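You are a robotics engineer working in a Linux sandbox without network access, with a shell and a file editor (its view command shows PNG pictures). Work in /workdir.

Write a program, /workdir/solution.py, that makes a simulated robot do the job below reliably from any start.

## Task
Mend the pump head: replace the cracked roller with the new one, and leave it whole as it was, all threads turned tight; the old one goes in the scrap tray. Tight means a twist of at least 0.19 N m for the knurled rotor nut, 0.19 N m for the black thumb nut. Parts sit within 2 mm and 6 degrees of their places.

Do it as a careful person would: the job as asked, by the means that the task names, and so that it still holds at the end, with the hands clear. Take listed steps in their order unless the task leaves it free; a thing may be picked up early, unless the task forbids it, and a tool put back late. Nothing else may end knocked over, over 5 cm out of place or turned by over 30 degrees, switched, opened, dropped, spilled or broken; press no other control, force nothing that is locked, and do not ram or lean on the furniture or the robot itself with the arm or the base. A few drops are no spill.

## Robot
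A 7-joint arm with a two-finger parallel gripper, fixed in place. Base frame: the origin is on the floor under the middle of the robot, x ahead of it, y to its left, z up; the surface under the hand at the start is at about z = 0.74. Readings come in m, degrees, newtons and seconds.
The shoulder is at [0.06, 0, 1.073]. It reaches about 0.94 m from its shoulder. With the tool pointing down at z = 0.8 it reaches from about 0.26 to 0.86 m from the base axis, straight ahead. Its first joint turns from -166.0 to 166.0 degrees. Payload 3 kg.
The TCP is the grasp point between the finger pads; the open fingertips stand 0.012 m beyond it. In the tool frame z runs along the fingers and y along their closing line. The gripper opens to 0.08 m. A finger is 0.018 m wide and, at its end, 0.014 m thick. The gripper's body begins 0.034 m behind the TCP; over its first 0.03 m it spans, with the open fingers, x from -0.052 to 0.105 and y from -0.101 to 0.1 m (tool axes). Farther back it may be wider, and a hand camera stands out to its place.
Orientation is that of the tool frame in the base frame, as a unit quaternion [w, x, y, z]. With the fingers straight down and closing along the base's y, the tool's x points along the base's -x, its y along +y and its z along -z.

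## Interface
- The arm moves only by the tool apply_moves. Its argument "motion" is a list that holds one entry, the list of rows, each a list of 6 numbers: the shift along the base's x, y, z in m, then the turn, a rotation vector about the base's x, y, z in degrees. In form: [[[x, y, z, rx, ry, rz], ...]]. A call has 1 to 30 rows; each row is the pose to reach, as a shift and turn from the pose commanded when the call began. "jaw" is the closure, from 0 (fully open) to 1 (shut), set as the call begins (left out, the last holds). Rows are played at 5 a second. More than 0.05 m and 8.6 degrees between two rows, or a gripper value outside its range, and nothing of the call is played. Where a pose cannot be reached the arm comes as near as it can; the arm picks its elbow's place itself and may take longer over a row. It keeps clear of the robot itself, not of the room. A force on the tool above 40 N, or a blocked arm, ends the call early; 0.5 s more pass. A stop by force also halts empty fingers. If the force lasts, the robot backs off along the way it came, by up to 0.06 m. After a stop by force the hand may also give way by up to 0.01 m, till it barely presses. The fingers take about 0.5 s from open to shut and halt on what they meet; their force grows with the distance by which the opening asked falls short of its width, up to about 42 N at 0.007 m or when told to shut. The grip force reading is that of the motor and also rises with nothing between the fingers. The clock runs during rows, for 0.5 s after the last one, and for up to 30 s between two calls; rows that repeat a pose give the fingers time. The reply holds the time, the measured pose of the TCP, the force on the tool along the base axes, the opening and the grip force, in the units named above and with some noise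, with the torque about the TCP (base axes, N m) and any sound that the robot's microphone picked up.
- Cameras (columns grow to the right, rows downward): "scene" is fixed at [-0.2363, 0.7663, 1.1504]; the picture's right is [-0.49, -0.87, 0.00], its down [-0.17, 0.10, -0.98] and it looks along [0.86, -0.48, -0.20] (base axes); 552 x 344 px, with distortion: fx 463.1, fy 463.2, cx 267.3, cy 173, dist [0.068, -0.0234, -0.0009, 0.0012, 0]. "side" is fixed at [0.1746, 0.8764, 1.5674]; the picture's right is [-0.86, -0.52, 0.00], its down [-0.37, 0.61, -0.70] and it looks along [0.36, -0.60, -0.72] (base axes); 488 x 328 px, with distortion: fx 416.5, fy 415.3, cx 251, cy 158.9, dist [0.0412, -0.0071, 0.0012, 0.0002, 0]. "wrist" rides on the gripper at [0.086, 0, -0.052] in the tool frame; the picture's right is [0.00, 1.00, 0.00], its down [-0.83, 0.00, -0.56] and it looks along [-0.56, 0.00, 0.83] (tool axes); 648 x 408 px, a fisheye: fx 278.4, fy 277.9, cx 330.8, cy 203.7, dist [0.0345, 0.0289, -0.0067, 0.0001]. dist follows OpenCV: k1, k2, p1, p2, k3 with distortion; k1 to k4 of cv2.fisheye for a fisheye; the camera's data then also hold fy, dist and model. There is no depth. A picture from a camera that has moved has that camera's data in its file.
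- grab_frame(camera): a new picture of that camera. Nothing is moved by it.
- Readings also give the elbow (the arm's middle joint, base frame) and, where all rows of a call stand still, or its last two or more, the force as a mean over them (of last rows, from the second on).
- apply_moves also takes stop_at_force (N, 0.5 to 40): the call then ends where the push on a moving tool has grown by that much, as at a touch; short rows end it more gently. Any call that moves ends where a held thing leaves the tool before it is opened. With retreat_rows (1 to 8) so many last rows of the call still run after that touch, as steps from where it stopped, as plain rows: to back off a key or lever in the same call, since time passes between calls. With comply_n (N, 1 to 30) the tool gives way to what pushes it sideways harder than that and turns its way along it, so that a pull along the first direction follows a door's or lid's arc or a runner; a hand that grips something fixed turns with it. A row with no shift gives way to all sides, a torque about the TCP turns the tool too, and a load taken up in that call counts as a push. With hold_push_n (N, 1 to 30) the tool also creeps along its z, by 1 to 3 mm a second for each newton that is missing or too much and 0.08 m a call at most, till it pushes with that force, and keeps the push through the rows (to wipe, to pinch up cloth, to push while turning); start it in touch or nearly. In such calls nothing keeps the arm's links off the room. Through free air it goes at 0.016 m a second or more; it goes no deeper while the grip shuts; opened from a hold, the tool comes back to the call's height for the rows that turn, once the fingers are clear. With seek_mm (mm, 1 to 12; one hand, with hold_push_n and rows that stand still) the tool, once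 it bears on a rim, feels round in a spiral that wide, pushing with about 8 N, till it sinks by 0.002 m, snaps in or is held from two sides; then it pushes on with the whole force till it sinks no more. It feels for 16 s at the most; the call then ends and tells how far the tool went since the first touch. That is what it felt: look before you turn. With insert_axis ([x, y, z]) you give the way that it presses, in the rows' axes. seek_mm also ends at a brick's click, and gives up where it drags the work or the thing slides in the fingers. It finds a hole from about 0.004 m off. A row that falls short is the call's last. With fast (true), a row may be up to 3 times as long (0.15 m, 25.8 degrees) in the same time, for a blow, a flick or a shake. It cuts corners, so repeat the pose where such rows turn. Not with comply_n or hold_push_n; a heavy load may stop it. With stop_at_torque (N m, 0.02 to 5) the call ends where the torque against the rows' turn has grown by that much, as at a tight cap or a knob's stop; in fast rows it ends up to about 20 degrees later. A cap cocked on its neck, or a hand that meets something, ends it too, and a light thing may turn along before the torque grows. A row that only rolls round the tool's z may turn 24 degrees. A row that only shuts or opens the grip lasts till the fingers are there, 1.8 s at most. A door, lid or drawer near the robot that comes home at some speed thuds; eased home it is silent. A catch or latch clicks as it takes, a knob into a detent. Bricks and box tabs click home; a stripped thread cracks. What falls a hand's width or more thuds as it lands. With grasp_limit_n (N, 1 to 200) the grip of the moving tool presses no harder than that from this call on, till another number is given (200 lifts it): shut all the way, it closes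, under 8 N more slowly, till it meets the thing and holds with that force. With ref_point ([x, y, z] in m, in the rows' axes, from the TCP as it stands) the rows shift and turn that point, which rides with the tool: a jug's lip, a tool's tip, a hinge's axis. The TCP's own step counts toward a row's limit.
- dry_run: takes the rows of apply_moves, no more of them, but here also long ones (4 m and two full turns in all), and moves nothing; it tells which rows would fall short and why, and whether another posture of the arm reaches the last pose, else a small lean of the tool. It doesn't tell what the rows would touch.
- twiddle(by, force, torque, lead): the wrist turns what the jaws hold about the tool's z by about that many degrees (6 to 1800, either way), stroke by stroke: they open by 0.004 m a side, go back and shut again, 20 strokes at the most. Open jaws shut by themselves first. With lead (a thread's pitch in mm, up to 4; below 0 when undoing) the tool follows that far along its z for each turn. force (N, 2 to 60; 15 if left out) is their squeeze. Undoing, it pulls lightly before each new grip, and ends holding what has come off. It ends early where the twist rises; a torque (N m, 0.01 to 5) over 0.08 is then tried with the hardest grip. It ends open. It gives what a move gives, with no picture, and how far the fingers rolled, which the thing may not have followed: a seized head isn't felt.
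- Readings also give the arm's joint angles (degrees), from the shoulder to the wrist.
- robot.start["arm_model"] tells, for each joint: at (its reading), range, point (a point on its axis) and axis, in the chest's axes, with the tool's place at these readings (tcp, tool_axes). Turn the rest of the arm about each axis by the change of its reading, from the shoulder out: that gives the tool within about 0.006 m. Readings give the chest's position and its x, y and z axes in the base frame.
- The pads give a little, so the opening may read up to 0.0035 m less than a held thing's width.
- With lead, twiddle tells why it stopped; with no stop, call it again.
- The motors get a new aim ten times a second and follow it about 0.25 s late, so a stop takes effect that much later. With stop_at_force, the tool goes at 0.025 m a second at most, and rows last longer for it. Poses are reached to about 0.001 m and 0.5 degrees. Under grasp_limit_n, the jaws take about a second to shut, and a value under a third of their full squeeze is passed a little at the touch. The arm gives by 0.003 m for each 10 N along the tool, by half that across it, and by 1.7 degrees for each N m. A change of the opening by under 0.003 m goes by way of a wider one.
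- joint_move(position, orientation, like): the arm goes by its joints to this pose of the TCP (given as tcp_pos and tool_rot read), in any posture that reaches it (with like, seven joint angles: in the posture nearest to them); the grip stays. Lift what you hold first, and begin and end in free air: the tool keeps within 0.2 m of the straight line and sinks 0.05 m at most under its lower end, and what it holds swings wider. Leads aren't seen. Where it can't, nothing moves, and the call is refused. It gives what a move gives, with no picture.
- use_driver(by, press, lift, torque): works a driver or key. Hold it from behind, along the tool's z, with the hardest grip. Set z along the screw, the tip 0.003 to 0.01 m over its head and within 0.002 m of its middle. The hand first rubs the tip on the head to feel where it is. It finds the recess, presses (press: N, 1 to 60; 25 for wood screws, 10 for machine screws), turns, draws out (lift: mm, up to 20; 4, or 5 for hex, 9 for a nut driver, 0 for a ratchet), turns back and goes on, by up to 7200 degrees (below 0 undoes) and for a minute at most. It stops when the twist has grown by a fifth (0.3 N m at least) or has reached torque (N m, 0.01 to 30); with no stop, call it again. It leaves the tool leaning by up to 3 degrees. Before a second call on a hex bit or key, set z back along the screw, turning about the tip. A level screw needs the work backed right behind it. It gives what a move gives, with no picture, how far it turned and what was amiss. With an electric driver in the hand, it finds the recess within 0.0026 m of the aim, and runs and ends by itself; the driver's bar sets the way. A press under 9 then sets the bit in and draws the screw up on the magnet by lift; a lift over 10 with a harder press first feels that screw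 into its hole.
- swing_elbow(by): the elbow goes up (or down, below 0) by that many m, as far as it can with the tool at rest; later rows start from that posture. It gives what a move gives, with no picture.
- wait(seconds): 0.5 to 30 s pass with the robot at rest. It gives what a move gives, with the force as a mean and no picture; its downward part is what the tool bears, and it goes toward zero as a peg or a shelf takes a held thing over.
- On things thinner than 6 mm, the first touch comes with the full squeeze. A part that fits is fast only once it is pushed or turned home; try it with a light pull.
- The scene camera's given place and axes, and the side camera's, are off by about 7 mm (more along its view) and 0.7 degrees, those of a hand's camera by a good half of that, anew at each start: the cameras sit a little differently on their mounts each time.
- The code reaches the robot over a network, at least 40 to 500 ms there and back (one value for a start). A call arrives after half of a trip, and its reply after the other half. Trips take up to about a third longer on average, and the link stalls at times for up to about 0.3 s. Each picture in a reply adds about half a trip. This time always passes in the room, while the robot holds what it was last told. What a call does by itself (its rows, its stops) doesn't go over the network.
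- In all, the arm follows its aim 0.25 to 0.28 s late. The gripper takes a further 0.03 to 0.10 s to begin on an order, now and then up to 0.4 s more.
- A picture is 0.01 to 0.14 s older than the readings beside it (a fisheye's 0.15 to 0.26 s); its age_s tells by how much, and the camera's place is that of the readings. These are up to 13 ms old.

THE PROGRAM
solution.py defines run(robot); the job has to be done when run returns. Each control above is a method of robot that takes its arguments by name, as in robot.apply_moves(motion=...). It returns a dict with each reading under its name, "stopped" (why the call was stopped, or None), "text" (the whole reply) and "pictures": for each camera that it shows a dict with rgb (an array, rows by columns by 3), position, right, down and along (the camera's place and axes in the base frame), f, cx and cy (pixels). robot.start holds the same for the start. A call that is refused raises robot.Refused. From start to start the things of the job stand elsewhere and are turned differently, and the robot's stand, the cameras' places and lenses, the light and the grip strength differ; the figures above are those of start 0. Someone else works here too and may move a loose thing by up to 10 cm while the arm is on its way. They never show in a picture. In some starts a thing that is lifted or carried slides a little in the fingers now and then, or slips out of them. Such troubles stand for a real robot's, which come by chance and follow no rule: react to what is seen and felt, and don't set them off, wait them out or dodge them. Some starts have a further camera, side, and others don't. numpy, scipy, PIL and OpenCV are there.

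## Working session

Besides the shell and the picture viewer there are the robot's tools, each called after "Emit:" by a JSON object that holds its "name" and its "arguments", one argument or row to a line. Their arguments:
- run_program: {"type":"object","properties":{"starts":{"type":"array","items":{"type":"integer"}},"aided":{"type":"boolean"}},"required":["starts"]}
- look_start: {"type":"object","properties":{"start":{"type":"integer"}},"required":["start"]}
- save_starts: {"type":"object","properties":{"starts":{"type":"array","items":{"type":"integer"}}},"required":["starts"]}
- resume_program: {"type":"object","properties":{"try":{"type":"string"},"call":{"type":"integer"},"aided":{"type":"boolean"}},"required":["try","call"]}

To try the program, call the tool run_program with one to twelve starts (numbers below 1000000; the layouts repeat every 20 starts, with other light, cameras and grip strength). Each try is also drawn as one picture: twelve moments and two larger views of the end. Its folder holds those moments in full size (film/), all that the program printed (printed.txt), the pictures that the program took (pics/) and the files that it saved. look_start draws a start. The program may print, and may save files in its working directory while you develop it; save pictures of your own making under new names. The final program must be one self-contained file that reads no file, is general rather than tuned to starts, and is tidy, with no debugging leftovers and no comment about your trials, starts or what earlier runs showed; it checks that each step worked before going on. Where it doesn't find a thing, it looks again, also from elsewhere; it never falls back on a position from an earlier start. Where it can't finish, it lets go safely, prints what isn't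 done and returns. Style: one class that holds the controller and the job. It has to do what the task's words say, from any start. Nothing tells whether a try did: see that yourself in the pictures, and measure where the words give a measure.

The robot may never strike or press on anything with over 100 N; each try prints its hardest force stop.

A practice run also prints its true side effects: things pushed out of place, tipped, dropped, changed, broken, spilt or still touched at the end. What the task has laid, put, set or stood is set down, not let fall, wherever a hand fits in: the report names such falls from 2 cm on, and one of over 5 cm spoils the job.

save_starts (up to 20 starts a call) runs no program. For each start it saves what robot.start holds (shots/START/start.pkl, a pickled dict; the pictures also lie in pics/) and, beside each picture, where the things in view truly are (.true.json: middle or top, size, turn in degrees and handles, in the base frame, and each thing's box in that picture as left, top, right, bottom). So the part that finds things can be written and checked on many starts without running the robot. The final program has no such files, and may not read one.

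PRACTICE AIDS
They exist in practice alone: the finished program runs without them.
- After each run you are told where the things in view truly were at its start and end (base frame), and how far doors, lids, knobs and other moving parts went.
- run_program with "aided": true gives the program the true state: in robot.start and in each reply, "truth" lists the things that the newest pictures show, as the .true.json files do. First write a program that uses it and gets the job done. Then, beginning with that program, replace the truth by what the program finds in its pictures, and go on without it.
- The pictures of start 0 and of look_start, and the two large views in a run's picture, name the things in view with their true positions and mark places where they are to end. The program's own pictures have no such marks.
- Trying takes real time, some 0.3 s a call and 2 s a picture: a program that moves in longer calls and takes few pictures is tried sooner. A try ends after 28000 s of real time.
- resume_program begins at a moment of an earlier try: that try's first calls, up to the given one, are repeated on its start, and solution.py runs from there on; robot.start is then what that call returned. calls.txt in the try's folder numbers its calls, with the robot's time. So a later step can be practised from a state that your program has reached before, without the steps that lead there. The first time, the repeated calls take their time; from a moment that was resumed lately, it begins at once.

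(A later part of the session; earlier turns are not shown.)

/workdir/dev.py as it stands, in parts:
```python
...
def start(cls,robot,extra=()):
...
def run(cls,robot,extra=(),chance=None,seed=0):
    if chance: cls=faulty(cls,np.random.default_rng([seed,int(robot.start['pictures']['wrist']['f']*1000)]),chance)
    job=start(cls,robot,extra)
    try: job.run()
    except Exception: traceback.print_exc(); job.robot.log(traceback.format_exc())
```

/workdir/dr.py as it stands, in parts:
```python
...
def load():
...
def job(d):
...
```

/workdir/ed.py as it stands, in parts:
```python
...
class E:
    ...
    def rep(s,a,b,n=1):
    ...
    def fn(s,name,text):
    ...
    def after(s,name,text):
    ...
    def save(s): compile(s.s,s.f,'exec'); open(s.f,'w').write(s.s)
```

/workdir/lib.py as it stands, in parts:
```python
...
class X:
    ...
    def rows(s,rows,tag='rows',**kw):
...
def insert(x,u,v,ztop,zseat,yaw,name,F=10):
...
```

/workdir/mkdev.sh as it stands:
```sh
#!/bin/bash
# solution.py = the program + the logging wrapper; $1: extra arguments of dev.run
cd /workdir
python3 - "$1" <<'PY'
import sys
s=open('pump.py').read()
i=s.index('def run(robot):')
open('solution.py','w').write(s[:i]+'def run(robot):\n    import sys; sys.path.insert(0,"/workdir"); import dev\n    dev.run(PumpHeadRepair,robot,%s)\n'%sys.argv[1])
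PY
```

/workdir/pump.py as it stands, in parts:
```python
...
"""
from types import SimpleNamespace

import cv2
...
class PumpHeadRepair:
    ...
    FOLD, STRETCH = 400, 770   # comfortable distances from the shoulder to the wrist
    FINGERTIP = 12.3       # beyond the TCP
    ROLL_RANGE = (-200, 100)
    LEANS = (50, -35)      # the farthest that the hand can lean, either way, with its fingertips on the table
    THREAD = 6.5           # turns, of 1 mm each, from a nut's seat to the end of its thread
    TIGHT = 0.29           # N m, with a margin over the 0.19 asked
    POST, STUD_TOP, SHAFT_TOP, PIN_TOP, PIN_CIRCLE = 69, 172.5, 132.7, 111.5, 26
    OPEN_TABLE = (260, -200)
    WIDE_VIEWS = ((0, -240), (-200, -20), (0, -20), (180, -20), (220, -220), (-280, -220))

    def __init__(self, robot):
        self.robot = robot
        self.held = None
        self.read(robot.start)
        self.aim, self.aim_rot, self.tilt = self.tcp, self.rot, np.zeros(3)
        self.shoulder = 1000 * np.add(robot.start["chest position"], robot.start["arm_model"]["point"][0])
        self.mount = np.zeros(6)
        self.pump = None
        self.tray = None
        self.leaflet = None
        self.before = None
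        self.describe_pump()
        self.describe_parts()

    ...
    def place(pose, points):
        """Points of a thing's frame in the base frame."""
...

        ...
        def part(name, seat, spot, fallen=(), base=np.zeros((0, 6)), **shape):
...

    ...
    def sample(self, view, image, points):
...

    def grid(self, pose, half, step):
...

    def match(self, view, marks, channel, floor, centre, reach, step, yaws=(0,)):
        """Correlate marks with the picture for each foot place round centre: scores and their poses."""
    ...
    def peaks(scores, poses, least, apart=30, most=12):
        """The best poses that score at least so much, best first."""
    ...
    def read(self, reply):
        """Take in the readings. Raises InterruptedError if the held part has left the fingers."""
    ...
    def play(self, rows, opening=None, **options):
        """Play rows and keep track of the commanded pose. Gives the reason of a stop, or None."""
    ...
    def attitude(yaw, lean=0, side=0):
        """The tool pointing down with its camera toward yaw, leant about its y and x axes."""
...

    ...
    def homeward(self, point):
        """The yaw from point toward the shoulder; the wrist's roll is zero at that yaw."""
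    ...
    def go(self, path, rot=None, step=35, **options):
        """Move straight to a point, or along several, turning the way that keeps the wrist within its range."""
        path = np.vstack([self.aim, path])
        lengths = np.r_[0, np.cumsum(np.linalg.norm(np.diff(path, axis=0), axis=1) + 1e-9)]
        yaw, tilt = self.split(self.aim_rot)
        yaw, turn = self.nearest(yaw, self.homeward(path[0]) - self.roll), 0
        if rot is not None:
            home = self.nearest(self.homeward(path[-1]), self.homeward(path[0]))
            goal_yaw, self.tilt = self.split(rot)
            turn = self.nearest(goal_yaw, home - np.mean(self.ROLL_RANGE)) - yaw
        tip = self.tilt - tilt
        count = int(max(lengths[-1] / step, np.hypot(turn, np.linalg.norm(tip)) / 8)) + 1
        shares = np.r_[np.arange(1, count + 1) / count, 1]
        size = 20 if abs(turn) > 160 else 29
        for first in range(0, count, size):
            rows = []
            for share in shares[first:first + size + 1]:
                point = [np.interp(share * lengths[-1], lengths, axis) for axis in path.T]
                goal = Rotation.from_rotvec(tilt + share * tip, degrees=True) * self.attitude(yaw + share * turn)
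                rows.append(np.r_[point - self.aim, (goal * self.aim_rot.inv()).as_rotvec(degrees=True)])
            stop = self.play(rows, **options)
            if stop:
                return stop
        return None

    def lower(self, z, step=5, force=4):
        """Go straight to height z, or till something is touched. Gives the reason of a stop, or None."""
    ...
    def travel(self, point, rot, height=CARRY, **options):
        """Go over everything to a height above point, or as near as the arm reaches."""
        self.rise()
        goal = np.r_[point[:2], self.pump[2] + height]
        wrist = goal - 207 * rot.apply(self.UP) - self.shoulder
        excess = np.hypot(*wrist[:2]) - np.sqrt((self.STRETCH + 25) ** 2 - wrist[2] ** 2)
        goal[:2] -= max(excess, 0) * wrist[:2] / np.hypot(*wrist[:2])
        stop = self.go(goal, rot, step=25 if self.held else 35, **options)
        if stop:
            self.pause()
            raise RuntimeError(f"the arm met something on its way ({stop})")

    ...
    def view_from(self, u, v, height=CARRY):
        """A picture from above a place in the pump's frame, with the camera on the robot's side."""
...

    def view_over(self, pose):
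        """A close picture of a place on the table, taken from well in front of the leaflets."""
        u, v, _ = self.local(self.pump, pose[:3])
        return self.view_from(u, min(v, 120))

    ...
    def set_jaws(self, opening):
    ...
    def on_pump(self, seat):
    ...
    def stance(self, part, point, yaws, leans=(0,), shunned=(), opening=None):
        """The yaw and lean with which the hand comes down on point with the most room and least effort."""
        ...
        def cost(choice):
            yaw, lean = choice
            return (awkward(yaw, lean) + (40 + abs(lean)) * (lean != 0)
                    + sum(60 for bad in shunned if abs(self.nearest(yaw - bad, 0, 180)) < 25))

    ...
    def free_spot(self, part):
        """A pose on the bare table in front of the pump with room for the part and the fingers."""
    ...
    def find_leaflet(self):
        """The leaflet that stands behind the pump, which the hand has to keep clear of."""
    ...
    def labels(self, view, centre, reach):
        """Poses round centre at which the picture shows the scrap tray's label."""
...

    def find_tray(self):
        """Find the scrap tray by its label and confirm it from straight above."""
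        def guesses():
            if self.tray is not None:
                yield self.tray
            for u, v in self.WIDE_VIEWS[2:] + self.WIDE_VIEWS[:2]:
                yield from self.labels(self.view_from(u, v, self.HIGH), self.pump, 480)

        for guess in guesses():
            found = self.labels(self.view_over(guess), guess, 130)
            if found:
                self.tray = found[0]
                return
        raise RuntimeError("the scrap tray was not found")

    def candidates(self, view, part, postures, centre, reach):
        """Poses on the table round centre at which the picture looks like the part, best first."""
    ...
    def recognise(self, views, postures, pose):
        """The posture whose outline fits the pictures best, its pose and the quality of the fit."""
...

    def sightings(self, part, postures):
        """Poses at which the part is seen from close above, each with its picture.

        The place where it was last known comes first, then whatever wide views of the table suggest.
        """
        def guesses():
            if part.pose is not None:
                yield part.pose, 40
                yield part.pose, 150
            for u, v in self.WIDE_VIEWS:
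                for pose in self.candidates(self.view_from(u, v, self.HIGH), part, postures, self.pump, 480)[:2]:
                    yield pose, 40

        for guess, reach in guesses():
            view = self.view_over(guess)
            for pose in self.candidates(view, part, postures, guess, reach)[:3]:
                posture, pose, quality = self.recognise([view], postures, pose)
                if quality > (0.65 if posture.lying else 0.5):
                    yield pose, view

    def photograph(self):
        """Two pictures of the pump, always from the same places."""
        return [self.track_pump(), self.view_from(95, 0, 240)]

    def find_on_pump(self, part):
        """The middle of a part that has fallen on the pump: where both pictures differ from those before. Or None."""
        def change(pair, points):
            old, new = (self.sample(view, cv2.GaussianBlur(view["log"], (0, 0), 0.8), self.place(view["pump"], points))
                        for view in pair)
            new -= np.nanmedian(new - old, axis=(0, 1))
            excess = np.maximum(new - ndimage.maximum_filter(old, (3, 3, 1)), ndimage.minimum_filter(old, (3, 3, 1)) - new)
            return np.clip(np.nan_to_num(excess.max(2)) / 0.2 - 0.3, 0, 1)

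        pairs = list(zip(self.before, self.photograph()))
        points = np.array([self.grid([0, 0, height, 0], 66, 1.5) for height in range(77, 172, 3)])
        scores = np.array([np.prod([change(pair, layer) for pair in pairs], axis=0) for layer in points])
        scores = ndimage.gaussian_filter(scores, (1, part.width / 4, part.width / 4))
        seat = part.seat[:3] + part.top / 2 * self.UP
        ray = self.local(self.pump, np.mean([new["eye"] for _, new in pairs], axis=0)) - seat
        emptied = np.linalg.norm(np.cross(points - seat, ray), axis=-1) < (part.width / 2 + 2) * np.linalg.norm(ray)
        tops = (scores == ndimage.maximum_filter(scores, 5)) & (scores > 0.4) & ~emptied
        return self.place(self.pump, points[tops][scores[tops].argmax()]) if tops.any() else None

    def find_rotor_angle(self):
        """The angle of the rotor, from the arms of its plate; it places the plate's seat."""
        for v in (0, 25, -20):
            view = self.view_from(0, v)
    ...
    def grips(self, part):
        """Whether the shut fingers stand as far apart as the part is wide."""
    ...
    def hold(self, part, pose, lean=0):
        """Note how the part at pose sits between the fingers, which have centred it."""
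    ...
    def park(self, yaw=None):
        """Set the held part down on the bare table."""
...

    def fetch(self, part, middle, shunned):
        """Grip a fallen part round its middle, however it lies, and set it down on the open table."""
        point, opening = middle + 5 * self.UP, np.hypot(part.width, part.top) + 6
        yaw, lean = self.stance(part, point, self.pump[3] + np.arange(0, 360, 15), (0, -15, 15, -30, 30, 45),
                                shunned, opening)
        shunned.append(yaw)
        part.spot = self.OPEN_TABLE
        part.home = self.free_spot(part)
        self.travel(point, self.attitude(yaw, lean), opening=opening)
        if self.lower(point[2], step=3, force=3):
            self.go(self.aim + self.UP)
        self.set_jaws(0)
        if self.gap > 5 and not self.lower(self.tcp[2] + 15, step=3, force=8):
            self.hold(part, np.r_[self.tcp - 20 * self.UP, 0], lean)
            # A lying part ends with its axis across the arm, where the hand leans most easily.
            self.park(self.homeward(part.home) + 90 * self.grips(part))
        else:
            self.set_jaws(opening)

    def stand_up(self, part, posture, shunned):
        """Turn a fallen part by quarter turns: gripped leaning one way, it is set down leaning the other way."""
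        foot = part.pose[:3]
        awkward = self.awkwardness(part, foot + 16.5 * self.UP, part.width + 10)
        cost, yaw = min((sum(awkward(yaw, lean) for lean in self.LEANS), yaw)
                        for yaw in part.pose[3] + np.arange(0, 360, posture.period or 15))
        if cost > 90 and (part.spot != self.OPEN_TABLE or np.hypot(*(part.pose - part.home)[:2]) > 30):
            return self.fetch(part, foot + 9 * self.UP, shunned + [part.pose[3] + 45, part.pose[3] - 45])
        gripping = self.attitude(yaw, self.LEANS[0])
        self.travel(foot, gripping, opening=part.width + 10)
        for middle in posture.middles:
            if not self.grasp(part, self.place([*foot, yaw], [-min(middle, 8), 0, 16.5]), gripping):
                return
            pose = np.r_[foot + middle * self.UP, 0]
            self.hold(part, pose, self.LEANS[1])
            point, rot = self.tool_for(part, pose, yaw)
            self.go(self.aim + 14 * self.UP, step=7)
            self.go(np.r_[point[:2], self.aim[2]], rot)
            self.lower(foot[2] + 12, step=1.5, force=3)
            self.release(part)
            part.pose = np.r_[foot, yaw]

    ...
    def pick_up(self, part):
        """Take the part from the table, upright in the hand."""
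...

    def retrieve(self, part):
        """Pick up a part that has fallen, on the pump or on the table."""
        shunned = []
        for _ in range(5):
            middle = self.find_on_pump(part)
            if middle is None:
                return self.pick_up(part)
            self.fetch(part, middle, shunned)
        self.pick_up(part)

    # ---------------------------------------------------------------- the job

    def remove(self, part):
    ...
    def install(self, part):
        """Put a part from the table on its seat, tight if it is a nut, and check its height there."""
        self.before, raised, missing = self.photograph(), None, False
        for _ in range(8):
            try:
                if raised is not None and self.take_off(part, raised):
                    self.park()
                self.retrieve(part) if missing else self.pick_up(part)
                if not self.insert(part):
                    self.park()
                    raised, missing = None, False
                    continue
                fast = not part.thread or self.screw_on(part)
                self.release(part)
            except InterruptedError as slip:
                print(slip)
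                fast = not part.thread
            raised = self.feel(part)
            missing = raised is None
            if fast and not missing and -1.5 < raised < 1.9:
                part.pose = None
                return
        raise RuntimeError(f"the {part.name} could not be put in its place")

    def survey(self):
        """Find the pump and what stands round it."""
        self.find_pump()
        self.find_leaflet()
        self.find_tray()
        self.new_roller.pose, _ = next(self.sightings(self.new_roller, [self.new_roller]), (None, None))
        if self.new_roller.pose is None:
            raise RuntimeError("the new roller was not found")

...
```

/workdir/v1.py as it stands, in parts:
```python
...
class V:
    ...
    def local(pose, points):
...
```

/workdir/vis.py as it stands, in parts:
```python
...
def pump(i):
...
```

```bash
cd /workdir; awk '$1>=497 && $1<=545' runs/019_start4/log.txt | grep -vE 'wait|picture|track_pump|pump \[' | cut -c1-200 | head -60; cat dr.py; cat tmp/e1.py
```

```text
 499  909.4     . apply 4  [ 93.6  -1.  241.6] j7=-68 F=[0.4 1.  0.7] Mz=-0.02 w=35.0  
 501  910.6    < find_on_pump rotor nut = [ 543.4 -232.3  816.5] cpu 0.6
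 501  910.6    T find_on_pump rotor nut  [ 12.  -55.5  77. ] err [ 0.4 -0.3 -1.5] tilt 0
 501  910.6    > fetch rotor nut [ 543.4 -232.3  816.5] (539.79, 569.79, 539.79, 509.79)
 501  910.6     < stance rotor nut = (569.79, -15) cpu 0.1
 501  910.6     > free_spot rotor nut
 502  913.7      . apply 8  [ 130.2 -225.2  214.2] j7=-95 F=[ 0.1  0.1 -0.3] Mz=0.0 w=35.0  
 504  915.0     < free_spot rotor nut = [ 356.  -479.7  739.5  269.8] cpu 0.1
 505  917.3     . apply 7 {'jaw': np.float64(0.57)} [ 14.  -55.  216.1] j7=-107 F=[-0.3 -0.8  0.1] Mz=0.02 w=35.0  
 506  924.0     . apply 30 {'stop_at_force': 3} [ 13.  -56.  125.9] j7=-111 F=[-0.7 -0.6 -0.8] Mz=0.02 w=35.0  
 507  926.7     . apply 17 {'stop_at_force': 3} [ 12.2 -55.8 104.9] j7=-112 F=[-0.2  0.6  0.3] Mz=0.01 w=35.0 r 10: TOUCH 
 508  927.8     . apply 2  [ 12.3 -55.6 105.7] j7=-112 F=[-0.6  0.3  0.3] Mz=-0.01 w=35.0  
 509  929.0     . apply 2 {'jaw': 1.0} [ 12.4 -55.6 105.7] j7=-112 F=[ 0.1 -0.1 -0.2] Mz=0.01 w=0.0  
 510  930.3     . apply 2 {'jaw': np.float64(0.57)} [ 12.4 -55.6 105.7] j7=-112 F=[ 0.3  0.4 -0.1] Mz=-0.02 w=35.0  
 510  930.3    < fetch rotor nut = None cpu 0.1
 510  930.3    > pick_up rotor nut
 510  930.3     > approach rotor nut ()
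 511  932.3      . apply 6  [ 13.5 -56.1 214.3] j7=-107 F=[ 0.6  0.5 -0.3] Mz=-0.01 w=35.0  
 512  934.2      . apply 6  [ 11.3 -55.3 214.7] j7=-70 F=[ 0.8  0.7 -0.3] Mz=0.0 w=35.0  
 514  935.5      < candidates rotor nut = () cpu 0.0
 515  936.8      . apply 2  [ 11.3 -55.4 214.7] j7=-70 F=[ 0.1 -0.3  0. ] Mz=0.02 w=35.0  
 517  938.0      < candidates rotor nut = ([ 650.3 -325.1  739.5  284.8], [ 683.3 -217.1  739.5  389.8]) cpu 0.1
 517  938.0      < recognise = (lying, [ 653.6 -324.6  739.5  429.9], 0.50) cpu 0.2
 517  938.0      < recognise = (lying, [ 686.  -217.2  739.5  484.4], 0.43) cpu 0.2
 518  941.1      . apply 8  [  -0.7 -240.4  327.4] j7=-83 F=[-0.6  0.2 -0.3] Mz=0.03 w=35.0  
 520  942.3      < candidates rotor nut = ([739.9 219.  739.5 389.8], [669.4 148.5 739.5 389.8], [ 375.4 -117.   739.5  269.8], [ 774.4 -186.   739.5  344.8]) cpu 1.5
 521  948.3      . apply 18  [-442.   120.6  213.7] j7=-15 F=[-0.3 -1.6 -0.3] Mz=0.01 w=35.0  
 523  949.5      < candidates rotor nut = ([753.4 229.5 739.5 419.8]) cpu 0.0
 523  949.5      < recognise = (inverted, [758.3 229.5 739.5 419.8], 0.77) cpu 0.2
 523  949.5      < stance rotor nut = (539.79, 0) cpu 0.0
 524  951.2      . apply 3 {'jaw': 0.55} [-451.1  157.9  216.3] j7=-10 F=[ 0.3 -0.2 -0.6] Mz=0.01 w=35.0  
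 525  957.9      . apply 30 {'stop_at_force': 4} [-450.7  156.6   82.2] j7=-11 F=[0.1 0.6 0.3] Mz=0.02 w=35.0  
 526  959.4      . apply 4 {'stop_at_force': 4} [-449.6  156.7   73.4] j7=-11 F=[ 0.3  0.3 -0.4] Mz=0.03 w=35.0  
 528  960.6      < recognise = (rotor nut, [749.9 228.6 751.5 419.8], 0.71) cpu 0.5
 529  963.5      . apply 7  [-449.5  157.4  215.3] j7=-10 F=[-0.2  0.  -0.5] Mz=0.03 w=35.0  
 530  965.1      . apply 5  [-369.8   68.9  216. ] j7=-25 F=[-0.1 -0.2  0.2] Mz=0.03 w=35.0  
 532  966.4      < candidates rotor nut = ([681.4 157.5 739.5 314.8]) cpu 0.0
 532  966.4      < recognise = (lying, [682.8 162.7 739.5 361.7], 0.68) cpu 0.2
 532  966.4      < stance rotor nut = (539.79, 0) cpu 0.0
 533  967.9      . apply 2 {'jaw': 0.55} [-383.3   82.3  216.2] j7=-23 F=[ 0.1 -0.1  0. ] Mz=-0.01 w=35.0  
 534  974.6      . apply 30 {'stop_at_force': 4} [-382.9   82.3   82.9] j7=-24 F=[ 0.1 -0.5 -0.1] Mz=0.0 w=35.0  
 535  976.1      . apply 4 {'stop_at_force': 4} [-382.3   82.4   73.5] j7=-24 F=[ 0.3  0.1 -0.5] Mz=0.02 w=35.0  
 537  977.3      < recognise = (lying, [682.9 162.8 739.3 359.2], 0.55) cpu 0.8
 537  977.3     < approach rotor nut = (lying, 539.79, 0) cpu 3.8
 537  977.3     T approach rotor nut lying [-383.7   82.5   -0.2] err [139.9 394.8 -72.7] tilt 0
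 537  977.3     > stand_up rotor nut lying ()
 538  980.4      . apply 7  [-383.4   81.   216.2] j7=-23 F=[0.1 0.1 0.9] Mz=0.0 w=35.0  
 539  985.3      . apply 21 {'jaw': 0.55} [-383.5   83.   216.2] j7=-196 F=[-0.2 -0.4  0.2] Mz=-0.04 w=35.0  
 540  986.9      . apply 5 {'jaw': 0.55} [-383.8   82.8  216. ] j7=-209 F=[-0.1  0.2  0.6] Mz=0.02 w=35.0  
 540  986.9      > grasp rotor nut [674.9 162.9 755.8] rot
 541  989.0       . apply 30 {'stop_at_force': 4} [-386.    82.   192.2] j7=-209 F=[-0.5 -0.4 -0.1] Mz=0.04 w=35.0  
 541  989.0      ! grasp Refused('row 1 steps farther than a row can; nothing moved')
 541  989.0     ! stand_up Refused('row 1 steps farther than a row can; nothing moved')
 541  989.0    ! pick_up Refused('row 1 steps farther than a row can; nothing moved')
 541  989.0   ! retrieve Refused('row 1 steps farther than a row can; nothing moved')
 541  989.0  ! remove Refused('row 1 steps farther than a row can; nothing moved')
 541  989.0  > withdraw
 542  990.2   . apply 2  [-386.    82.1  215.7] j7=-209 F=[ 0.3 -0.3  1.3] Mz=0.02 w=35.0  
 543  991.9   . apply 5  [-386.1   81.9  332.4] j7=-209 F=[0.1 0.  0.3] Mz=0.02 w=35.0  
 543  991.9  < withdraw = None cpu 0.0
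"""Offline access to the recorded drops."""
import glob,pickle,cv2,numpy as np,pump,off
def load():
    out=[]
    for f in sorted(glob.glob('/workdir/runs/*/drops.pkl')):
        for d in pickle.load(open(f,'rb')):
            d['run']=f.split('/')[-2]; out.append(d)
    return out
def full(v):
    v=dict(v); v['rgb']=v['rgb'].astype(np.float32); v['log']=np.log(v['rgb']+12); return v
def job(d):
    st=pickle.load(open('/workdir/shots/0/start.pkl','rb'))
    class R: start=st; Refused=Exception
    j=pump.PumpHeadRepair(R); j.pump=d['pump']; j.mount=d['mount']; return j,[p for p in j.parts if p.name==d['part']][0]
import sys; sys.path.insert(0,'/workdir')
import dr,cv2,numpy as np
D=dr.load()
for i,d in sorted(enumerate(D),key=lambda a:a[1]['part']):
    if d['truth'] is None: continue
    j,p=dr.job(d); c=1000*np.array(d['truth']['centre']); q=j.local(j.pump,c)
    if q[2]<0 or q[2]>30 or p.period: continue
    out=[]
    for k in (1,-1):
        v=dr.full(d['views'][k]); sc=[]; ps=[]
        for P in p.postures:
            s,poses=j.match(v,P.marks,p.channel,p.floor,[*c[:2],j.pump[2]],8,1.5,np.arange(0,P.period or 1,15)); sc.append(s.max()); ps.append(poses[np.unravel_index(s.argmax(),s.shape)])
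        pose=ps[int(np.argmax(sc))]
        qs=[j.recognise([v],[P],pose) for P in p.postures]
        out.append('| s '+' '.join(f'{x:.2f}' for x in sc)+' q '+' '.join(f'{x[2]:.2f}' for x in qs)+f' {max(qs,key=lambda x:x[2])[1][:2]-c[:2]}')
    print(i,d['part'],d['truth']['tilt'],round(q[2]),*out)
```

View /workdir/runs/019_start4/film.png

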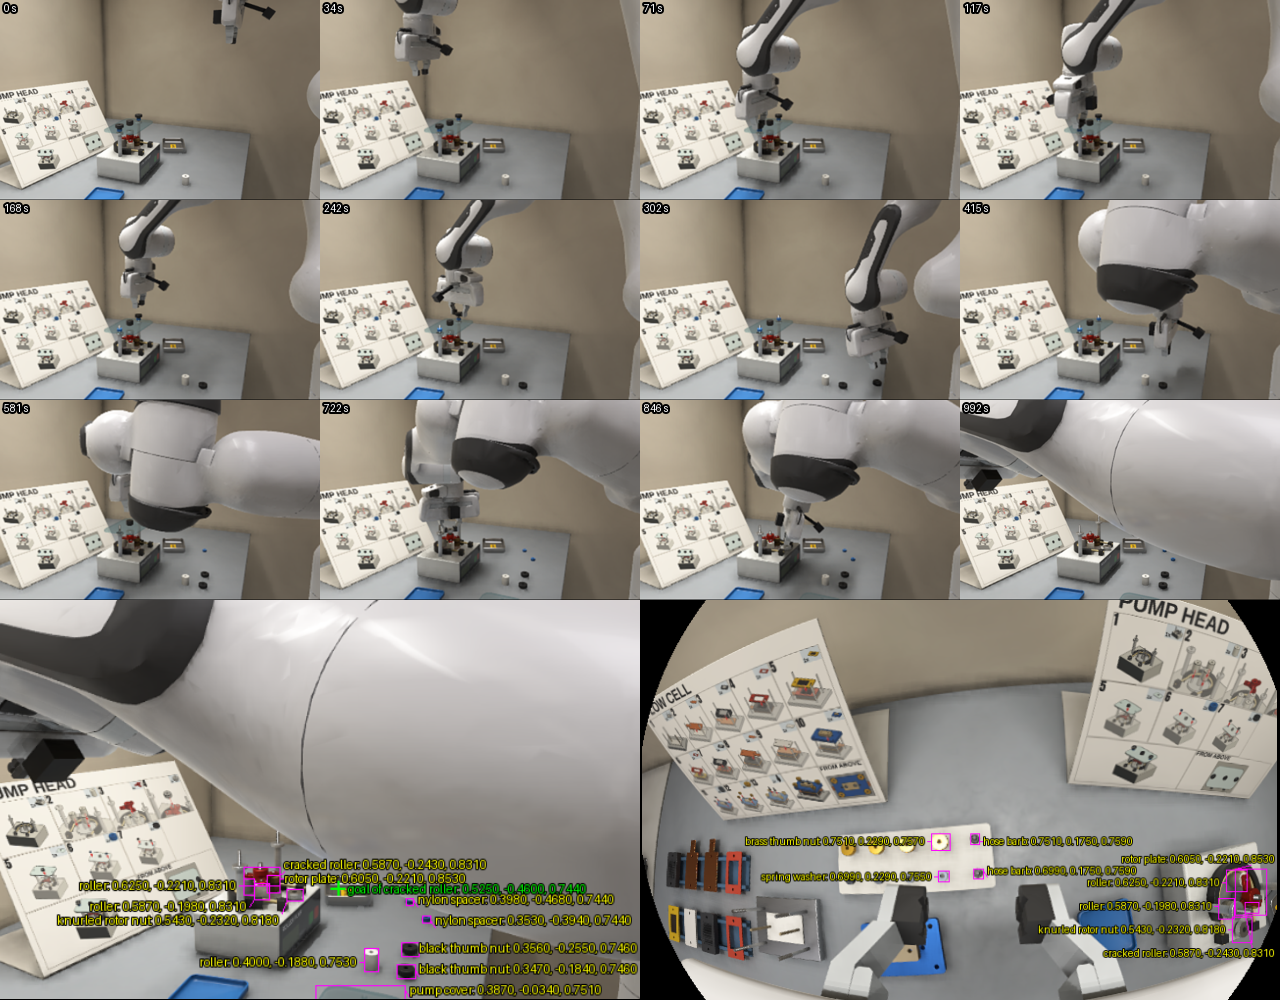

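```bash
cd /workdir; for f in runs/0{0,1}*/log.txt; do if grep -qE 'left the|leaves the' $f; then echo == $f; grep -B3 -E 'left the|leaves the' $f | grep -v '!' | cut -c1-240 | head -8; fi; done 2>/dev/null | head -60; ls runs | cut -d_ -f1 | sort | uniq -c | tr '\n' ' '
```

```text
== runs/013_start25/log.txt
 121  251.1     . apply 14  [  50.9 -132.5  214.6] j7=-76 F=[ 0.8  0.1 -0.2] Mz=0.0 w=25.1  
 122  254.4     . apply 13  [  36.  -246.   213.8] j7=12 F=[-0.8  0.1  0.2] Mz=-0.02 w=25.1  
 123  256.9     . apply 9  [  36.8 -244.9   62.8] j7=-40 F=[ 0.4 -0.1 -0.3] Mz=-0.03 w=25.1  
 124  259.6     . apply 12 {'stop_at_force': 4} [  34.6 -245.5   32.4] j7=-47 F=[-0.1  0.1 -0.5] Mz=-0.01 w=0.1 r 10: the held thing left the tool; the commanded pose is now the measured one 
== runs/013_start36/log.txt
 241  497.6     . apply 13 {'jaw': 0.57} [  0.2   0.4 142.3] j7=79 F=[-0.3  0.1  0.7] Mz=0.02 w=34.1  
 242  498.8     . apply 2  [  0.5   0.4 143.5] j7=78 F=[ 0.8  0.4 -1.1] Mz=-0.02 w=34.1  
 243  502.2     . apply 13 {'jaw': 1.0} [  0.5  -0.3 143.6] j7=-178 F=[-0.9  1.1 -0.2] Mz=0.0 w=7.2  
 244  503.8     . apply 5 {'stop_at_force': 6} [  0.5   0.4 148. ] j7=-178 F=[-0.7 -0.4 -0.8] Mz=0.0 w=0.0 r 5: the held thing left the tool; the commanded pose is now the measured one 
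 245  507.2     . apply 13 {'jaw': 0.57} [  1.5   0.2 147.9] j7=78 F=[ 0.7 -0.3 -0.2] Mz=-0.02 w=35.0  
 246  508.4     . apply 2  [ -0.1   1.1 142.3] j7=78 F=[-0.3 -0.3 -1.4] Mz=-0.01 w=35.0  
 247  511.8     . apply 13 {'jaw': 1.0} [  0.1   1.  143.8] j7=-178 F=[-0.9 -0.3  0.6] Mz=0.0 w=7.1  
 248  513.5     . apply 5 {'stop_at_force': 6} [  0.1   1.  147.6] j7=-178 F=[0.1 0.1 0.1] Mz=0.0 w=0.0 r 5: the held thing left the tool; the commanded pose is now the measured one 
== runs/013_start37/log.txt
 277  587.3   > discard
 277  587.3    > find_tray
 278  589.3     . apply 6  [ 23.6 -13.9 216. ] j7=-145 F=[-0.2 -0.6 -0.5] Mz=0.02 w=21.0  
 279  592.8     . apply 13  [273.2 -53.5 214.1] j7=-82 F=[-0.2  0.6 -0.3] Mz=0.01 w=0.0 r 13: the held thing left the tool; the commanded pose is now the measured one ['heard: thud, thud']
      1 002       1 003       1 004       2 005       1 006       1 007       1 008      12 009       1 010       2 011       3 012      12 013      12 014       2 015       1 016       8 017       1 018       3 019 
```

```bash
cd /workdir; cat > tmp/e5.py <<'E'
import sys; sys.path.insert(0,'/workdir')
import dr,numpy as np
np.set_printoptions(precision=0,suppress=True)
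D=dr.load()
print(D[0].keys())
for i,d in enumerate(D):
    if d['truth'] is None: continue
    j,p=dr.job(d); c=1000*np.array(d['truth']['centre']); q=j.local(j.pump,c)
    if q[2]>30: print(i,d['run'],d['part'],q,d['truth']['tilt'],len(d['views']))
print(len(D))
E
python3 tmp/e5.py; cat tmp/e3.py
```

```text
dict_keys(['part', 'at', 'truth', 'views', 'truths', 'before', 'pump', 'mount', 'rotor', 'run'])
6 017_start0 cracked roller [ 80. -38.  86.] 0 4
16 017_start12 thumb nut [-68. -30. 160.] 0 4
17 017_start12 thumb nut [ 16. -19. 160.] 180 4
22 017_start13 spacer [-37. -44. 157.] 0 4
30 017_start4 spacer [-18. -66.  76.] 0 4
32 017_start4 rotor nut [ -38. -202.   32.] 0 4
34 017_start4 cracked roller [ 39. -54. 103.] 0 4
35 017_start6 thumb nut [-59. -70.  79.] 0 4
36 017_start6 thumb nut [ 65. -37. 160.] 0 4
40 017_start6 rotor plate [  2. -44.  90.] 16 4
50
import sys; sys.path.insert(0,'/workdir')
import dr,cv2,numpy as np,time
D=dr.load()
for i,d in enumerate(D):
    if d['truth'] is None: continue
    j,p=dr.job(d); c=1000*np.array(d['truth']['centre']); q=j.local(j.pump,c)
    if p.name in('thumb nut','spacer'):
        k=[x for x in D[:i] if x['run']==d['run'] and x['part']==d['part']]
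        p=[x for x in j.parts if x.name==p.name][len(k)]
    if 'roller' in p.name: p.seat[:2]=22.5,-13
    f=lambda v:dict(dr.full(v),pump=j.pump)
    j.before=[f(v) for v in d['before']]; j.photograph=lambda:[f(v) for v in d['views'][:2]]
    t=time.time(); r=j.find_on_pump(p)
    if r is not None or q[2]>60: print(i,d['part'],q,None if r is None else j.local(j.pump,r)-q,round(time.time()-t,1))
```

```bash
cd /workdir; cp pump.py old/pump_v3.py; cat > tmp/p1.py <<'E'
import sys; sys.path.insert(0,'/workdir')
from ed import E
e=E()
e.rep('''            stop = self.play(rows, **options)
            if stop:
                return stop
        return None
''','''            if np.linalg.norm(rows[0][:3]) > 45 or np.linalg.norm(rows[0][3:]) > 8.5:
                return "the pose is out of reach"
            stop = self.play(rows, **options)
            if stop:
                return stop
        return None
''')
e.rep('''f"the arm met something on its way ({stop})"''','''f"the arm was stopped on its way ({stop})"''')
e.rep('''        self.before = None
''','''        self.first_views = []
        self.before = []
''')
e.rep("WIDE_VIEWS = ((0, -240), (-200, -20), (0, -20), (180, -20), (220, -220), (-280, -220))",
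      "WIDE_VIEWS = ((0, -240), (200, -220), (180, -20), (0, -20), (-200, -20), (-240, -220))")
e.rep("+ sum(60 for bad in shunned","+ sum(200 for bad in shunned")
e.fn('find_tray','''
    def find_tray(self):
        """Find the scrap tray by its label and confirm it from straight above."""
        def guesses():
            if self.tray is not None:
                yield self.tray
            for view in chain(self.first_views[2:] + self.first_views[:2], self.wide_views()):
                yield from self.labels(view, self.pump, 480)

        for guess in guesses():
            found = self.labels(self.view_over(guess), guess, 130)
            if found:
                self.tray = found[0]
                return
        raise RuntimeError("the scrap tray was not found")
''')
e.after('view_over','''
    def wide_views(self):
        """Pictures of the whole table round the pump, taken one by one."""
        return (self.view_from(u, v, self.HIGH) for u, v in self.WIDE_VIEWS)
''')
e.rep('from types import SimpleNamespace\n','from itertools import chain\nfrom types import SimpleNamespace\n')
e.fn('candidates','''
    def candidates(self, view, part, postures, centre, reach, least=0.66):
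        """Poses on the table round centre at which the picture looks like the part, best first."""
        def possible(pose):
            others = [other.pose for other in self.parts if other is not part and other.pose is not None]
            under_pump = (abs(self.local(self.pump, pose[:3])[:2]) < (91, 76)).all()
            on_leaflet = (self.leaflet is not None
                          and (abs(self.local(self.leaflet, pose[:3])[:2] - (0, 300)) < (215, 305)).all())
            return (not under_pump and not on_leaflet and np.hypot(*(pose - self.pump)[:2]) < 480
                    and np.hypot(*(pose[:2] - self.shoulder[:2])) < self.STRETCH + 110
                    and all(np.hypot(*(pose - other)[:2]) > 15 for other in others))

        maps = [self.match(view, posture.marks, part.channel, part.floor, [*centre[:2], self.pump[2]], reach,
                           3 if part.period else 1.5,
                           self.pump[3] + np.arange(0, posture.period or 1, 5 if part.period else 15))
                for posture in postures]
        return list(filter(possible, self.peaks(*map(np.vstack, zip(*maps)), least)))
''')
e.fn('sightings','''
    def sightings(self, part, postures):
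        """Poses at which the part is seen from close above, each with its picture.

        The place where it was last known comes first, then wide views of the table. A part that has been lost
        is not among the look-alikes that the first wide views showed already.
        """
        def guesses():
            if part.pose is None:
                for view in chain(self.first_views, self.wide_views()):
                    yield from [(pose, 40) for pose in self.candidates(view, part, postures, self.pump, 480)[:2]]
            else:
                yield from [(part.pose, 40), (part.pose, 150)]
                for first, view in zip(self.first_views, self.wide_views()):
                    yield from [(pose, 40) for pose in self.candidates(view, part, postures, self.pump, 480)
                                if not self.candidates(first, part, postures, pose, 9, least=0.5)][:2]

        for guess, reach in guesses():
            view = self.view_over(guess)
            for pose in self.candidates(view, part, postures, guess, reach)[:3]:
                posture, pose, quality = self.recognise([view], postures, pose)
                if quality > (0.65 if posture.lying else 0.5):
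                    yield pose, view
''')
e.fn('find_on_pump','''
    def find_on_pump(self, part):
        """The middle of a part that has fallen on the pump: where both pictures differ from those before. Or None."""
        def change(pair, points):
            old, new = (self.sample(view, cv2.GaussianBlur(view["log"], (0, 0), 0.8), self.place(view["pump"], points))
                        for view in pair)
            new -= np.nanmedian(new - old, axis=(0, 1))
            low, high = ndimage.minimum_filter(old, (3, 3, 1)), ndimage.maximum_filter(old, (3, 3, 1))
            return np.clip(np.nan_to_num(np.maximum(new - high, low - new).max(2)) / 0.2 - 0.3, 0, 1)

        pairs = list(zip(self.before, self.photograph()))
        points = np.array([self.grid([0, 0, height, 0], 66, 1.5) for height in range(77, 172, 3)])
        scores = np.array([np.prod([change(pair, layer) for pair in pairs], axis=0) for layer in points])
        scores = ndimage.gaussian_filter(scores, (1, part.width / 4, part.width / 4))
        seat = part.seat[:3] + part.top / 2 * self.UP
        ray = self.local(self.pump, np.mean([new["eye"] for _, new in pairs], axis=0)) - seat
        emptied = np.linalg.norm(np.cross(points - seat, ray), axis=-1) < (part.width / 2 + 2) * np.linalg.norm(ray)
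        on_body = (abs(points) < (92, 77, 124)).all(-1)
        on_cover = (abs(points - (0, 0, 163)) < (86, 58, 10)).all(-1) & (part.seat[2] > self.cover.seat[2])
        tops = (scores == ndimage.maximum_filter(scores, 5)) & (scores > 0.4) & (on_body | on_cover) & ~emptied
        return self.place(self.pump, points[tops][scores[tops].argmax()]) if tops.any() else None
''')
e.fn('fetch','''
    def fetch(self, part, middle, shunned):
        """Grip a fallen part round its middle, however it lies, and set it down on the open table, if that works."""
        point, opening = middle + 5 * self.UP, np.hypot(part.width, part.top) + 6
        yaw, lean = self.stance(part, point, self.pump[3] + np.arange(0, 360, 15), (0, -15, 15, -30, 30, 45),
                                shunned, opening)
        shunned.append(yaw)
        part.spot = self.OPEN_TABLE
        part.home = self.free_spot(part)
        self.travel(point, self.attitude(yaw, lean), opening=opening)
        if self.lower(point[2], step=3, force=3):
            self.go(self.aim + self.UP)
        if self.tcp[2] > middle[2] + self.FINGERTIP + part.top / 2 + 1:
            return False
        self.set_jaws(0)
        if self.gap < 5 or self.lower(self.tcp[2] + 15, step=3, force=8):
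            self.set_jaws(opening)
            return False
        self.hold(part, np.r_[self.tcp - 20 * self.UP, 0], lean)
        # A lying part ends with its axis across the arm, where the hand leans most easily.
        self.park(self.homeward(part.home) + 90 * self.grips(part))
        return True
''')
e.rep('''            return self.fetch(part, foot + 9 * self.UP, shunned + [part.pose[3] + 45, part.pose[3] - 45])
''','''            self.fetch(part, foot + 9 * self.UP, shunned + [part.pose[3] + 45, part.pose[3] - 45])
            return
''')
e.fn('retrieve','''
    def retrieve(self, part):
        """Pick up a part that has fallen, on the pump or on the table."""
        if part.pose is None:
            part.pose = self.on_pump(part.seat)
        shunned = []
        for _ in range(5):
            middle = self.find_on_pump(part)
            if middle is None or self.fetch(part, middle, shunned):
                break
        self.pick_up(part)
''')
e.rep('''                self.retrieve(part) if missing else self.pick_up(part)
''','''                if missing:
                    self.retrieve(part)
                else:
                    self.pick_up(part)
''')
e.rep('''        self.find_leaflet()
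        self.find_tray()
''','''        self.find_leaflet()
        self.first_views = list(self.wide_views())
        self.find_tray()
''')
e.save()
d=open('/workdir/dev.py').read()
d=d.replace("int(robot.start['pictures']['wrist']['f']*1000)","int(np.asarray(robot.start['pictures']['wrist']['rgb']).astype(np.int64).sum())")
open('/workdir/dev.py','w').write(d)
E
python3 tmp/p1.py; python3 tmp/e3.py; ./mkdev.sh ""; awk 'length>120' pump.py
```

```text
6 cracked roller [ 79.7 -38.3  85.5] [-0.2  2.3 -8.5] 0.4
16 thumb nut [-68.5 -30.3 159.5] [-3.5  4.8 -4.5] 0.4
17 thumb nut [ 16.2 -18.7 159.5] [  6.3  68.2 -82.5] 0.4
22 spacer [-37.4 -43.7 157.5] [-0.1  0.2  0.5] 0.4
30 spacer [-18.1 -65.8  76.4] [ 0.1 -0.2  0.6] 0.4
34 cracked roller [ 39.  -53.5 103.4] [  4.5   4.  -14.4] 0.4
35 thumb nut [-59.3 -70.   78.8] [ 0.8  4.  -1.8] 0.4
36 thumb nut [ 64.5 -37.  159.8] [ 3.   2.5 -1.8] 0.4
40 rotor plate [  2.3 -43.9  89.8] [  6.7  -2.6 -12.8] 0.4
```

```bash
cd /workdir; cat > tmp/e6.py <<'E'
import sys; sys.path.insert(0,'/workdir')
import dr,cv2,numpy as np,time
from scipy import ndimage
D=dr.load()
d=D[17]
ims=[v['rgb'] for v in d['before']]+[v['rgb'] for v in d['views'][:2]]
im=np.vstack([np.hstack([i[60:330,170:490] for i in ims[:2]]),np.hstack([i[60:330,170:490] for i in ims[2:]])])
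cv2.imwrite('tmp/a.png',cv2.resize(im[...,::-1].astype(np.uint8),None,fx=1.6,fy=1.6))
E
python3 tmp/e6.py; cp pump.py tmp/keep.py; cp old/pump_v3.py pump.py; python3 tmp/e3.py | grep ^17; cp tmp/keep.py pump.py
```

```text
17 thumb nut [ 16.2 -18.7 159.5] [  6.3  68.2 -82.5] 0.4
```

View /workdir/tmp/a.png

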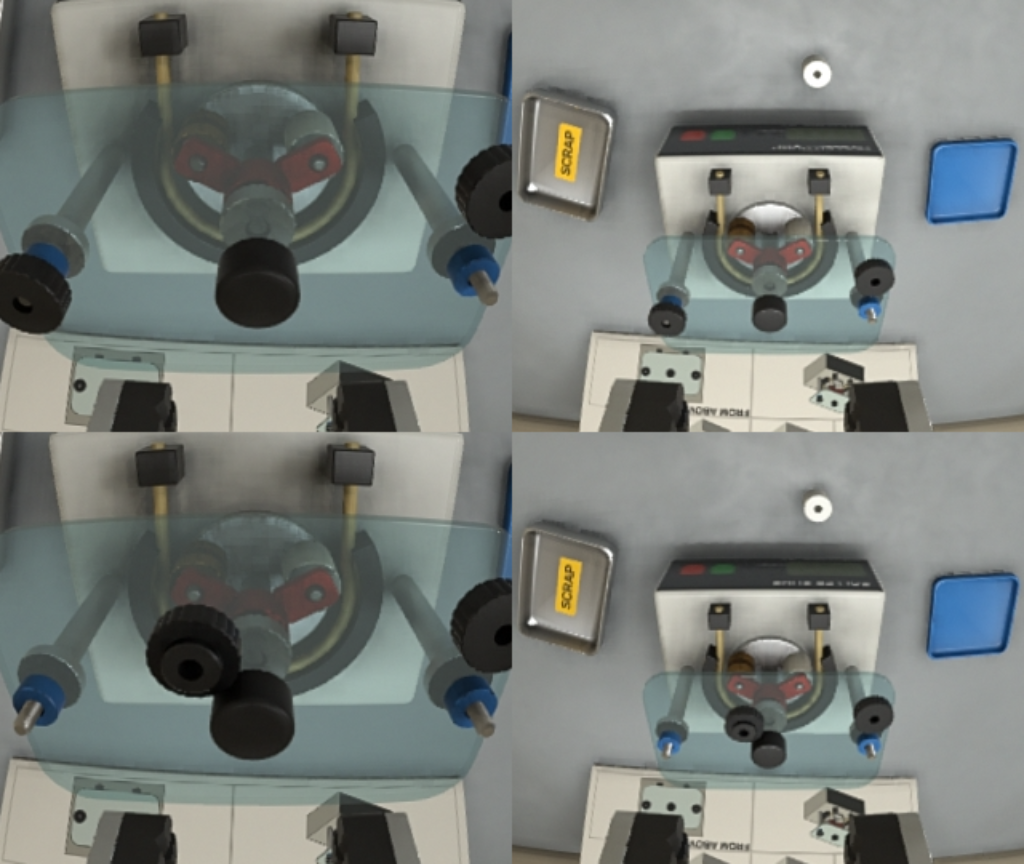

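```bash
cd /workdir; cat > tmp/p2.py <<'E'
import sys; sys.path.insert(0,'/workdir')
from ed import E
e=E()
e.rep('''        on_body = (abs(points) < (92, 77, 124)).all(-1)
        on_cover = (abs(points - (0, 0, 163)) < (86, 58, 10)).all(-1) & (part.seat[2] > self.cover.seat[2])
        tops = (scores == ndimage.maximum_filter(scores, 5)) & (scores > 0.4) & (on_body | on_cover) & ~emptied
''','''        resting = (abs(points) < (92, 77, 124)).all(-1)
        if part.seat[2] > self.cover.seat[2]:
            resting = np.where((abs(points[..., :2]) < (86, 56)).all(-1), points[..., 2] > 153, resting)
        tops = (scores == ndimage.maximum_filter(scores, 5)) & (scores > 0.4) & resting & ~emptied
''')
e.save()
E
python3 tmp/p2.py; python3 tmp/e3.py; ./mkdev.sh ""
```

```text
6 cracked roller [ 79.7 -38.3  85.5] [-0.2  2.3 -8.5] 0.4
16 thumb nut [-68.5 -30.3 159.5] [-3.5  4.8 -4.5] 0.4
17 thumb nut [ 16.2 -18.7 159.5] None 0.4
22 spacer [-37.4 -43.7 157.5] [-0.1  0.2  0.5] 0.4
30 spacer [-18.1 -65.8  76.4] [ 0.1 -0.2  0.6] 0.4
34 cracked roller [ 39.  -53.5 103.4] [  4.5   4.  -14.4] 0.4
35 thumb nut [-59.3 -70.   78.8] [ 0.8  4.  -1.8] 0.4
36 thumb nut [ 64.5 -37.  159.8] [ 3.   2.5 -1.8] 0.4
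40 rotor plate [  2.3 -43.9  89.8] [  6.7  -2.6 -12.8] 0.4
```

Emit:
{"name": "run_program", "arguments": {
  "starts": [6,12,13],
  "aided": true
}}

```text
start 6: the program ran to its end; ended at 879 s after 491 calls; force stops 0; side effects: none; picture: runs/020_start6/film.png
truly, at the start (base frame, m): roller middle [0.634, 0.393, 0.831], turned -45.0 degrees; roller middle [0.59, 0.381, 0.831], turned -45.0 degrees; roller middle [0.497, 0.3, 0.753], turned -145.0 degrees; rotor plate middle [0.619, 0.378, 0.853], turned -45.0 degrees; pump cover middle [0.615, 0.375, 0.899], turned -45.0 degrees; nylon spacer middle [0.566, 0.424, 0.897], turned -45.0 degrees; nylon spacer middle [0.664, 0.326, 0.897], turned -45.0 degrees; knurled rotor nut middle [0.615, 0.375, 0.868], turned -45.0 degrees; black thumb nut middle [0.566, 0.424, 0.907], turned -45.0 degrees; black thumb nut middle [0.664, 0.326, 0.907], turned -45.0 degrees; cracked roller middle [0.622, 0.35, 0.831], turned -45.0 degrees; scrap top [0.709, 0.192, 0.744], turned -59.0 degrees
truly, at the end (base frame, m): roller middle [0.634, 0.394, 0.831], turned -45.0 degrees; roller middle [0.59, 0.381, 0.831], turned -45.0 degrees; roller middle [0.622, 0.35, 0.831], turned -55.0 degrees; rotor plate middle [0.619, 0.379, 0.853], turned -44.0 degrees; pump cover middle [0.333, 0.352, 0.751], turned -45.0 degrees; nylon spacer middle [0.518, 0.129, 0.744], turned -45.0 degrees; nylon spacer middle [0.567, 0.077, 0.744], turned -47.0 degrees; knurled rotor nut middle [0.574, 0.406, 0.836], turned -135.0 degrees; black thumb nut middle [0.417, 0.225, 0.746], turned 52.0 degrees; black thumb nut middle [0.468, 0.176, 0.746], turned 47.0 degrees; cracked roller middle [0.711, 0.189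, 0.757], turned 180.0 degrees; scrap top [0.709, 0.192, 0.744], turned -59.0 degrees; spares dish middle [0.46, 0.502, 0.746], turned -39.0 degrees; roller pump middle [0.615, 0.375, 0.826], turned -45.0 degrees
Stopped: the rotor nut was not found. Not done: fit the rotor nut; fit the cover; fit the spacer; fit the spacer; fit the thumb nut; fit the thumb nut.

start 12: the program ran to its end; ended at 1540 s after 773 calls; force stops 0; side effects: none; picture: runs/020_start12/film.png
truly, at the start (base frame, m): roller middle [0.598, 0.358, 0.831], turned -45.0 degrees; roller middle [0.555, 0.346, 0.831], turned -45.0 degrees; roller middle [0.464, 0.278, 0.753], turned 40.0 degrees; rotor plate middle [0.584, 0.343, 0.853], turned -45.0 degrees; pump cover middle [0.58, 0.339, 0.899], turned -45.0 degrees; nylon spacer middle [0.531, 0.388, 0.897], turned -45.0 degrees; nylon spacer middle [0.629, 0.291, 0.897], turned -45.0 degrees; knurled rotor nut middle [0.58, 0.339, 0.868], turned -45.0 degrees; black thumb nut middle [0.531, 0.388, 0.907], turned -45.0 degrees; black thumb nut middle [0.629, 0.291, 0.907], turned -45.0 degrees; cracked roller middle [0.587, 0.314, 0.831], turned -45.0 degrees; scrap top [0.683, 0.166, 0.744], turned -154.0 degrees
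truly, at the end (base frame, m): roller middle [0.587, 0.35, 0.831], turned -35.0 degrees; roller middle [0.546, 0.332, 0.831], turned -35.0 degrees; roller middle [0.582, 0.306, 0.831], turned 39.0 degrees; rotor plate middle [0.575, 0.334, 0.853], turned -36.0 degrees; pump cover middle [0.572, 0.328, 0.899], turned -35.0 degrees; nylon spacer middle [0.516, 0.369, 0.897], turned -33.0 degrees; nylon spacer middle [0.628, 0.289, 0.897], turned -36.0 degrees; knurled rotor nut middle [0.572, 0.329, 0.868], turned 174.0 degrees; black thumb nut middle [0.516, 0.369, 0.907], turned 37.0 degrees; black thumb nut middle [0.628, 0.289, 0.907], turned -170.0 degrees; cracked roller middle [0.682, 0.166, 0.757], turned -95.0 degrees; scrap top [0.683, 0.166, 0.744], turned -154.0 degrees; roller pump middle [0.572, 0.329, 0.826], turned -36.0 degrees; spares dish middle [0.424, 0.467, 0.746], turned -39.0 degrees; pump leaflet middle [0.813, 0.537, 0.873], turned -48.0 degrees; scrap tray middle [0.683, 0.166, 0.751], turned -154.0 degrees
The pump head is mended.

start 13: the program ran to its end; ended at 1299 s after 719 calls; force stops 0; side effects: none; picture: runs/020_start13/film.png
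truly, at the start (base frame, m): roller middle [0.634, 0.322, 0.831], turned -45.0 degrees; roller middle [0.59, 0.311, 0.831], turned -45.0 degrees; roller middle [0.41, 0.313, 0.753], turned 2.0 degrees; rotor plate middle [0.619, 0.308, 0.853], turned -45.0 degrees; pump cover middle [0.615, 0.304, 0.899], turned -45.0 degrees; nylon spacer middle [0.566, 0.353, 0.897], turned -45.0 degrees; nylon spacer middle [0.664, 0.255, 0.897], turned -45.0 degrees; knurled rotor nut middle [0.615, 0.304, 0.868], turned -45.0 degrees; black thumb nut middle [0.566, 0.353, 0.907], turned -45.0 degrees; black thumb nut middle [0.664, 0.255, 0.907], turned -45.0 degrees; cracked roller middle [0.622, 0.279, 0.831], turned -45.0 degrees; scrap top [0.663, 0.071, 0.744], turned -20.0 degrees
truly, at the end (base frame, m): roller middle [0.633, 0.319, 0.831], turned -46.0 degrees; roller middle [0.589, 0.309, 0.831], turned -46.0 degrees; roller middle [0.62, 0.276, 0.831], turned 91.0 degrees; rotor plate middle [0.618, 0.304, 0.853], turned -46.0 degrees; pump cover middle [0.613, 0.301, 0.899], turned -46.0 degrees; nylon spacer middle [0.566, 0.351, 0.897], turned -47.0 degrees; nylon spacer middle [0.661, 0.251, 0.897], turned -48.0 degrees; knurled rotor nut middle [0.614, 0.301, 0.868], turned 161.0 degrees; black thumb nut middle [0.567, 0.351, 0.907], turned 171.0 degrees; black thumb nut middle [0.662, 0.251, 0.907], turned 169.0 degrees; cracked roller middle [0.662, 0.07, 0.757], turned -135.0 degrees; scrap top [0.663, 0.071, 0.744], turned -20.0 degrees; roller pump middle [0.614, 0.301, 0.826], turned -46.0 degrees; spares dish middle [0.46, 0.431, 0.746], turned -39.0 degrees; pump leaflet middle [0.831, 0.462, 0.873], turned -51.0 degrees; scrap tray middle [0.663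, 0.071, 0.751], turned -20.0 degrees
The pump head is mended.
```

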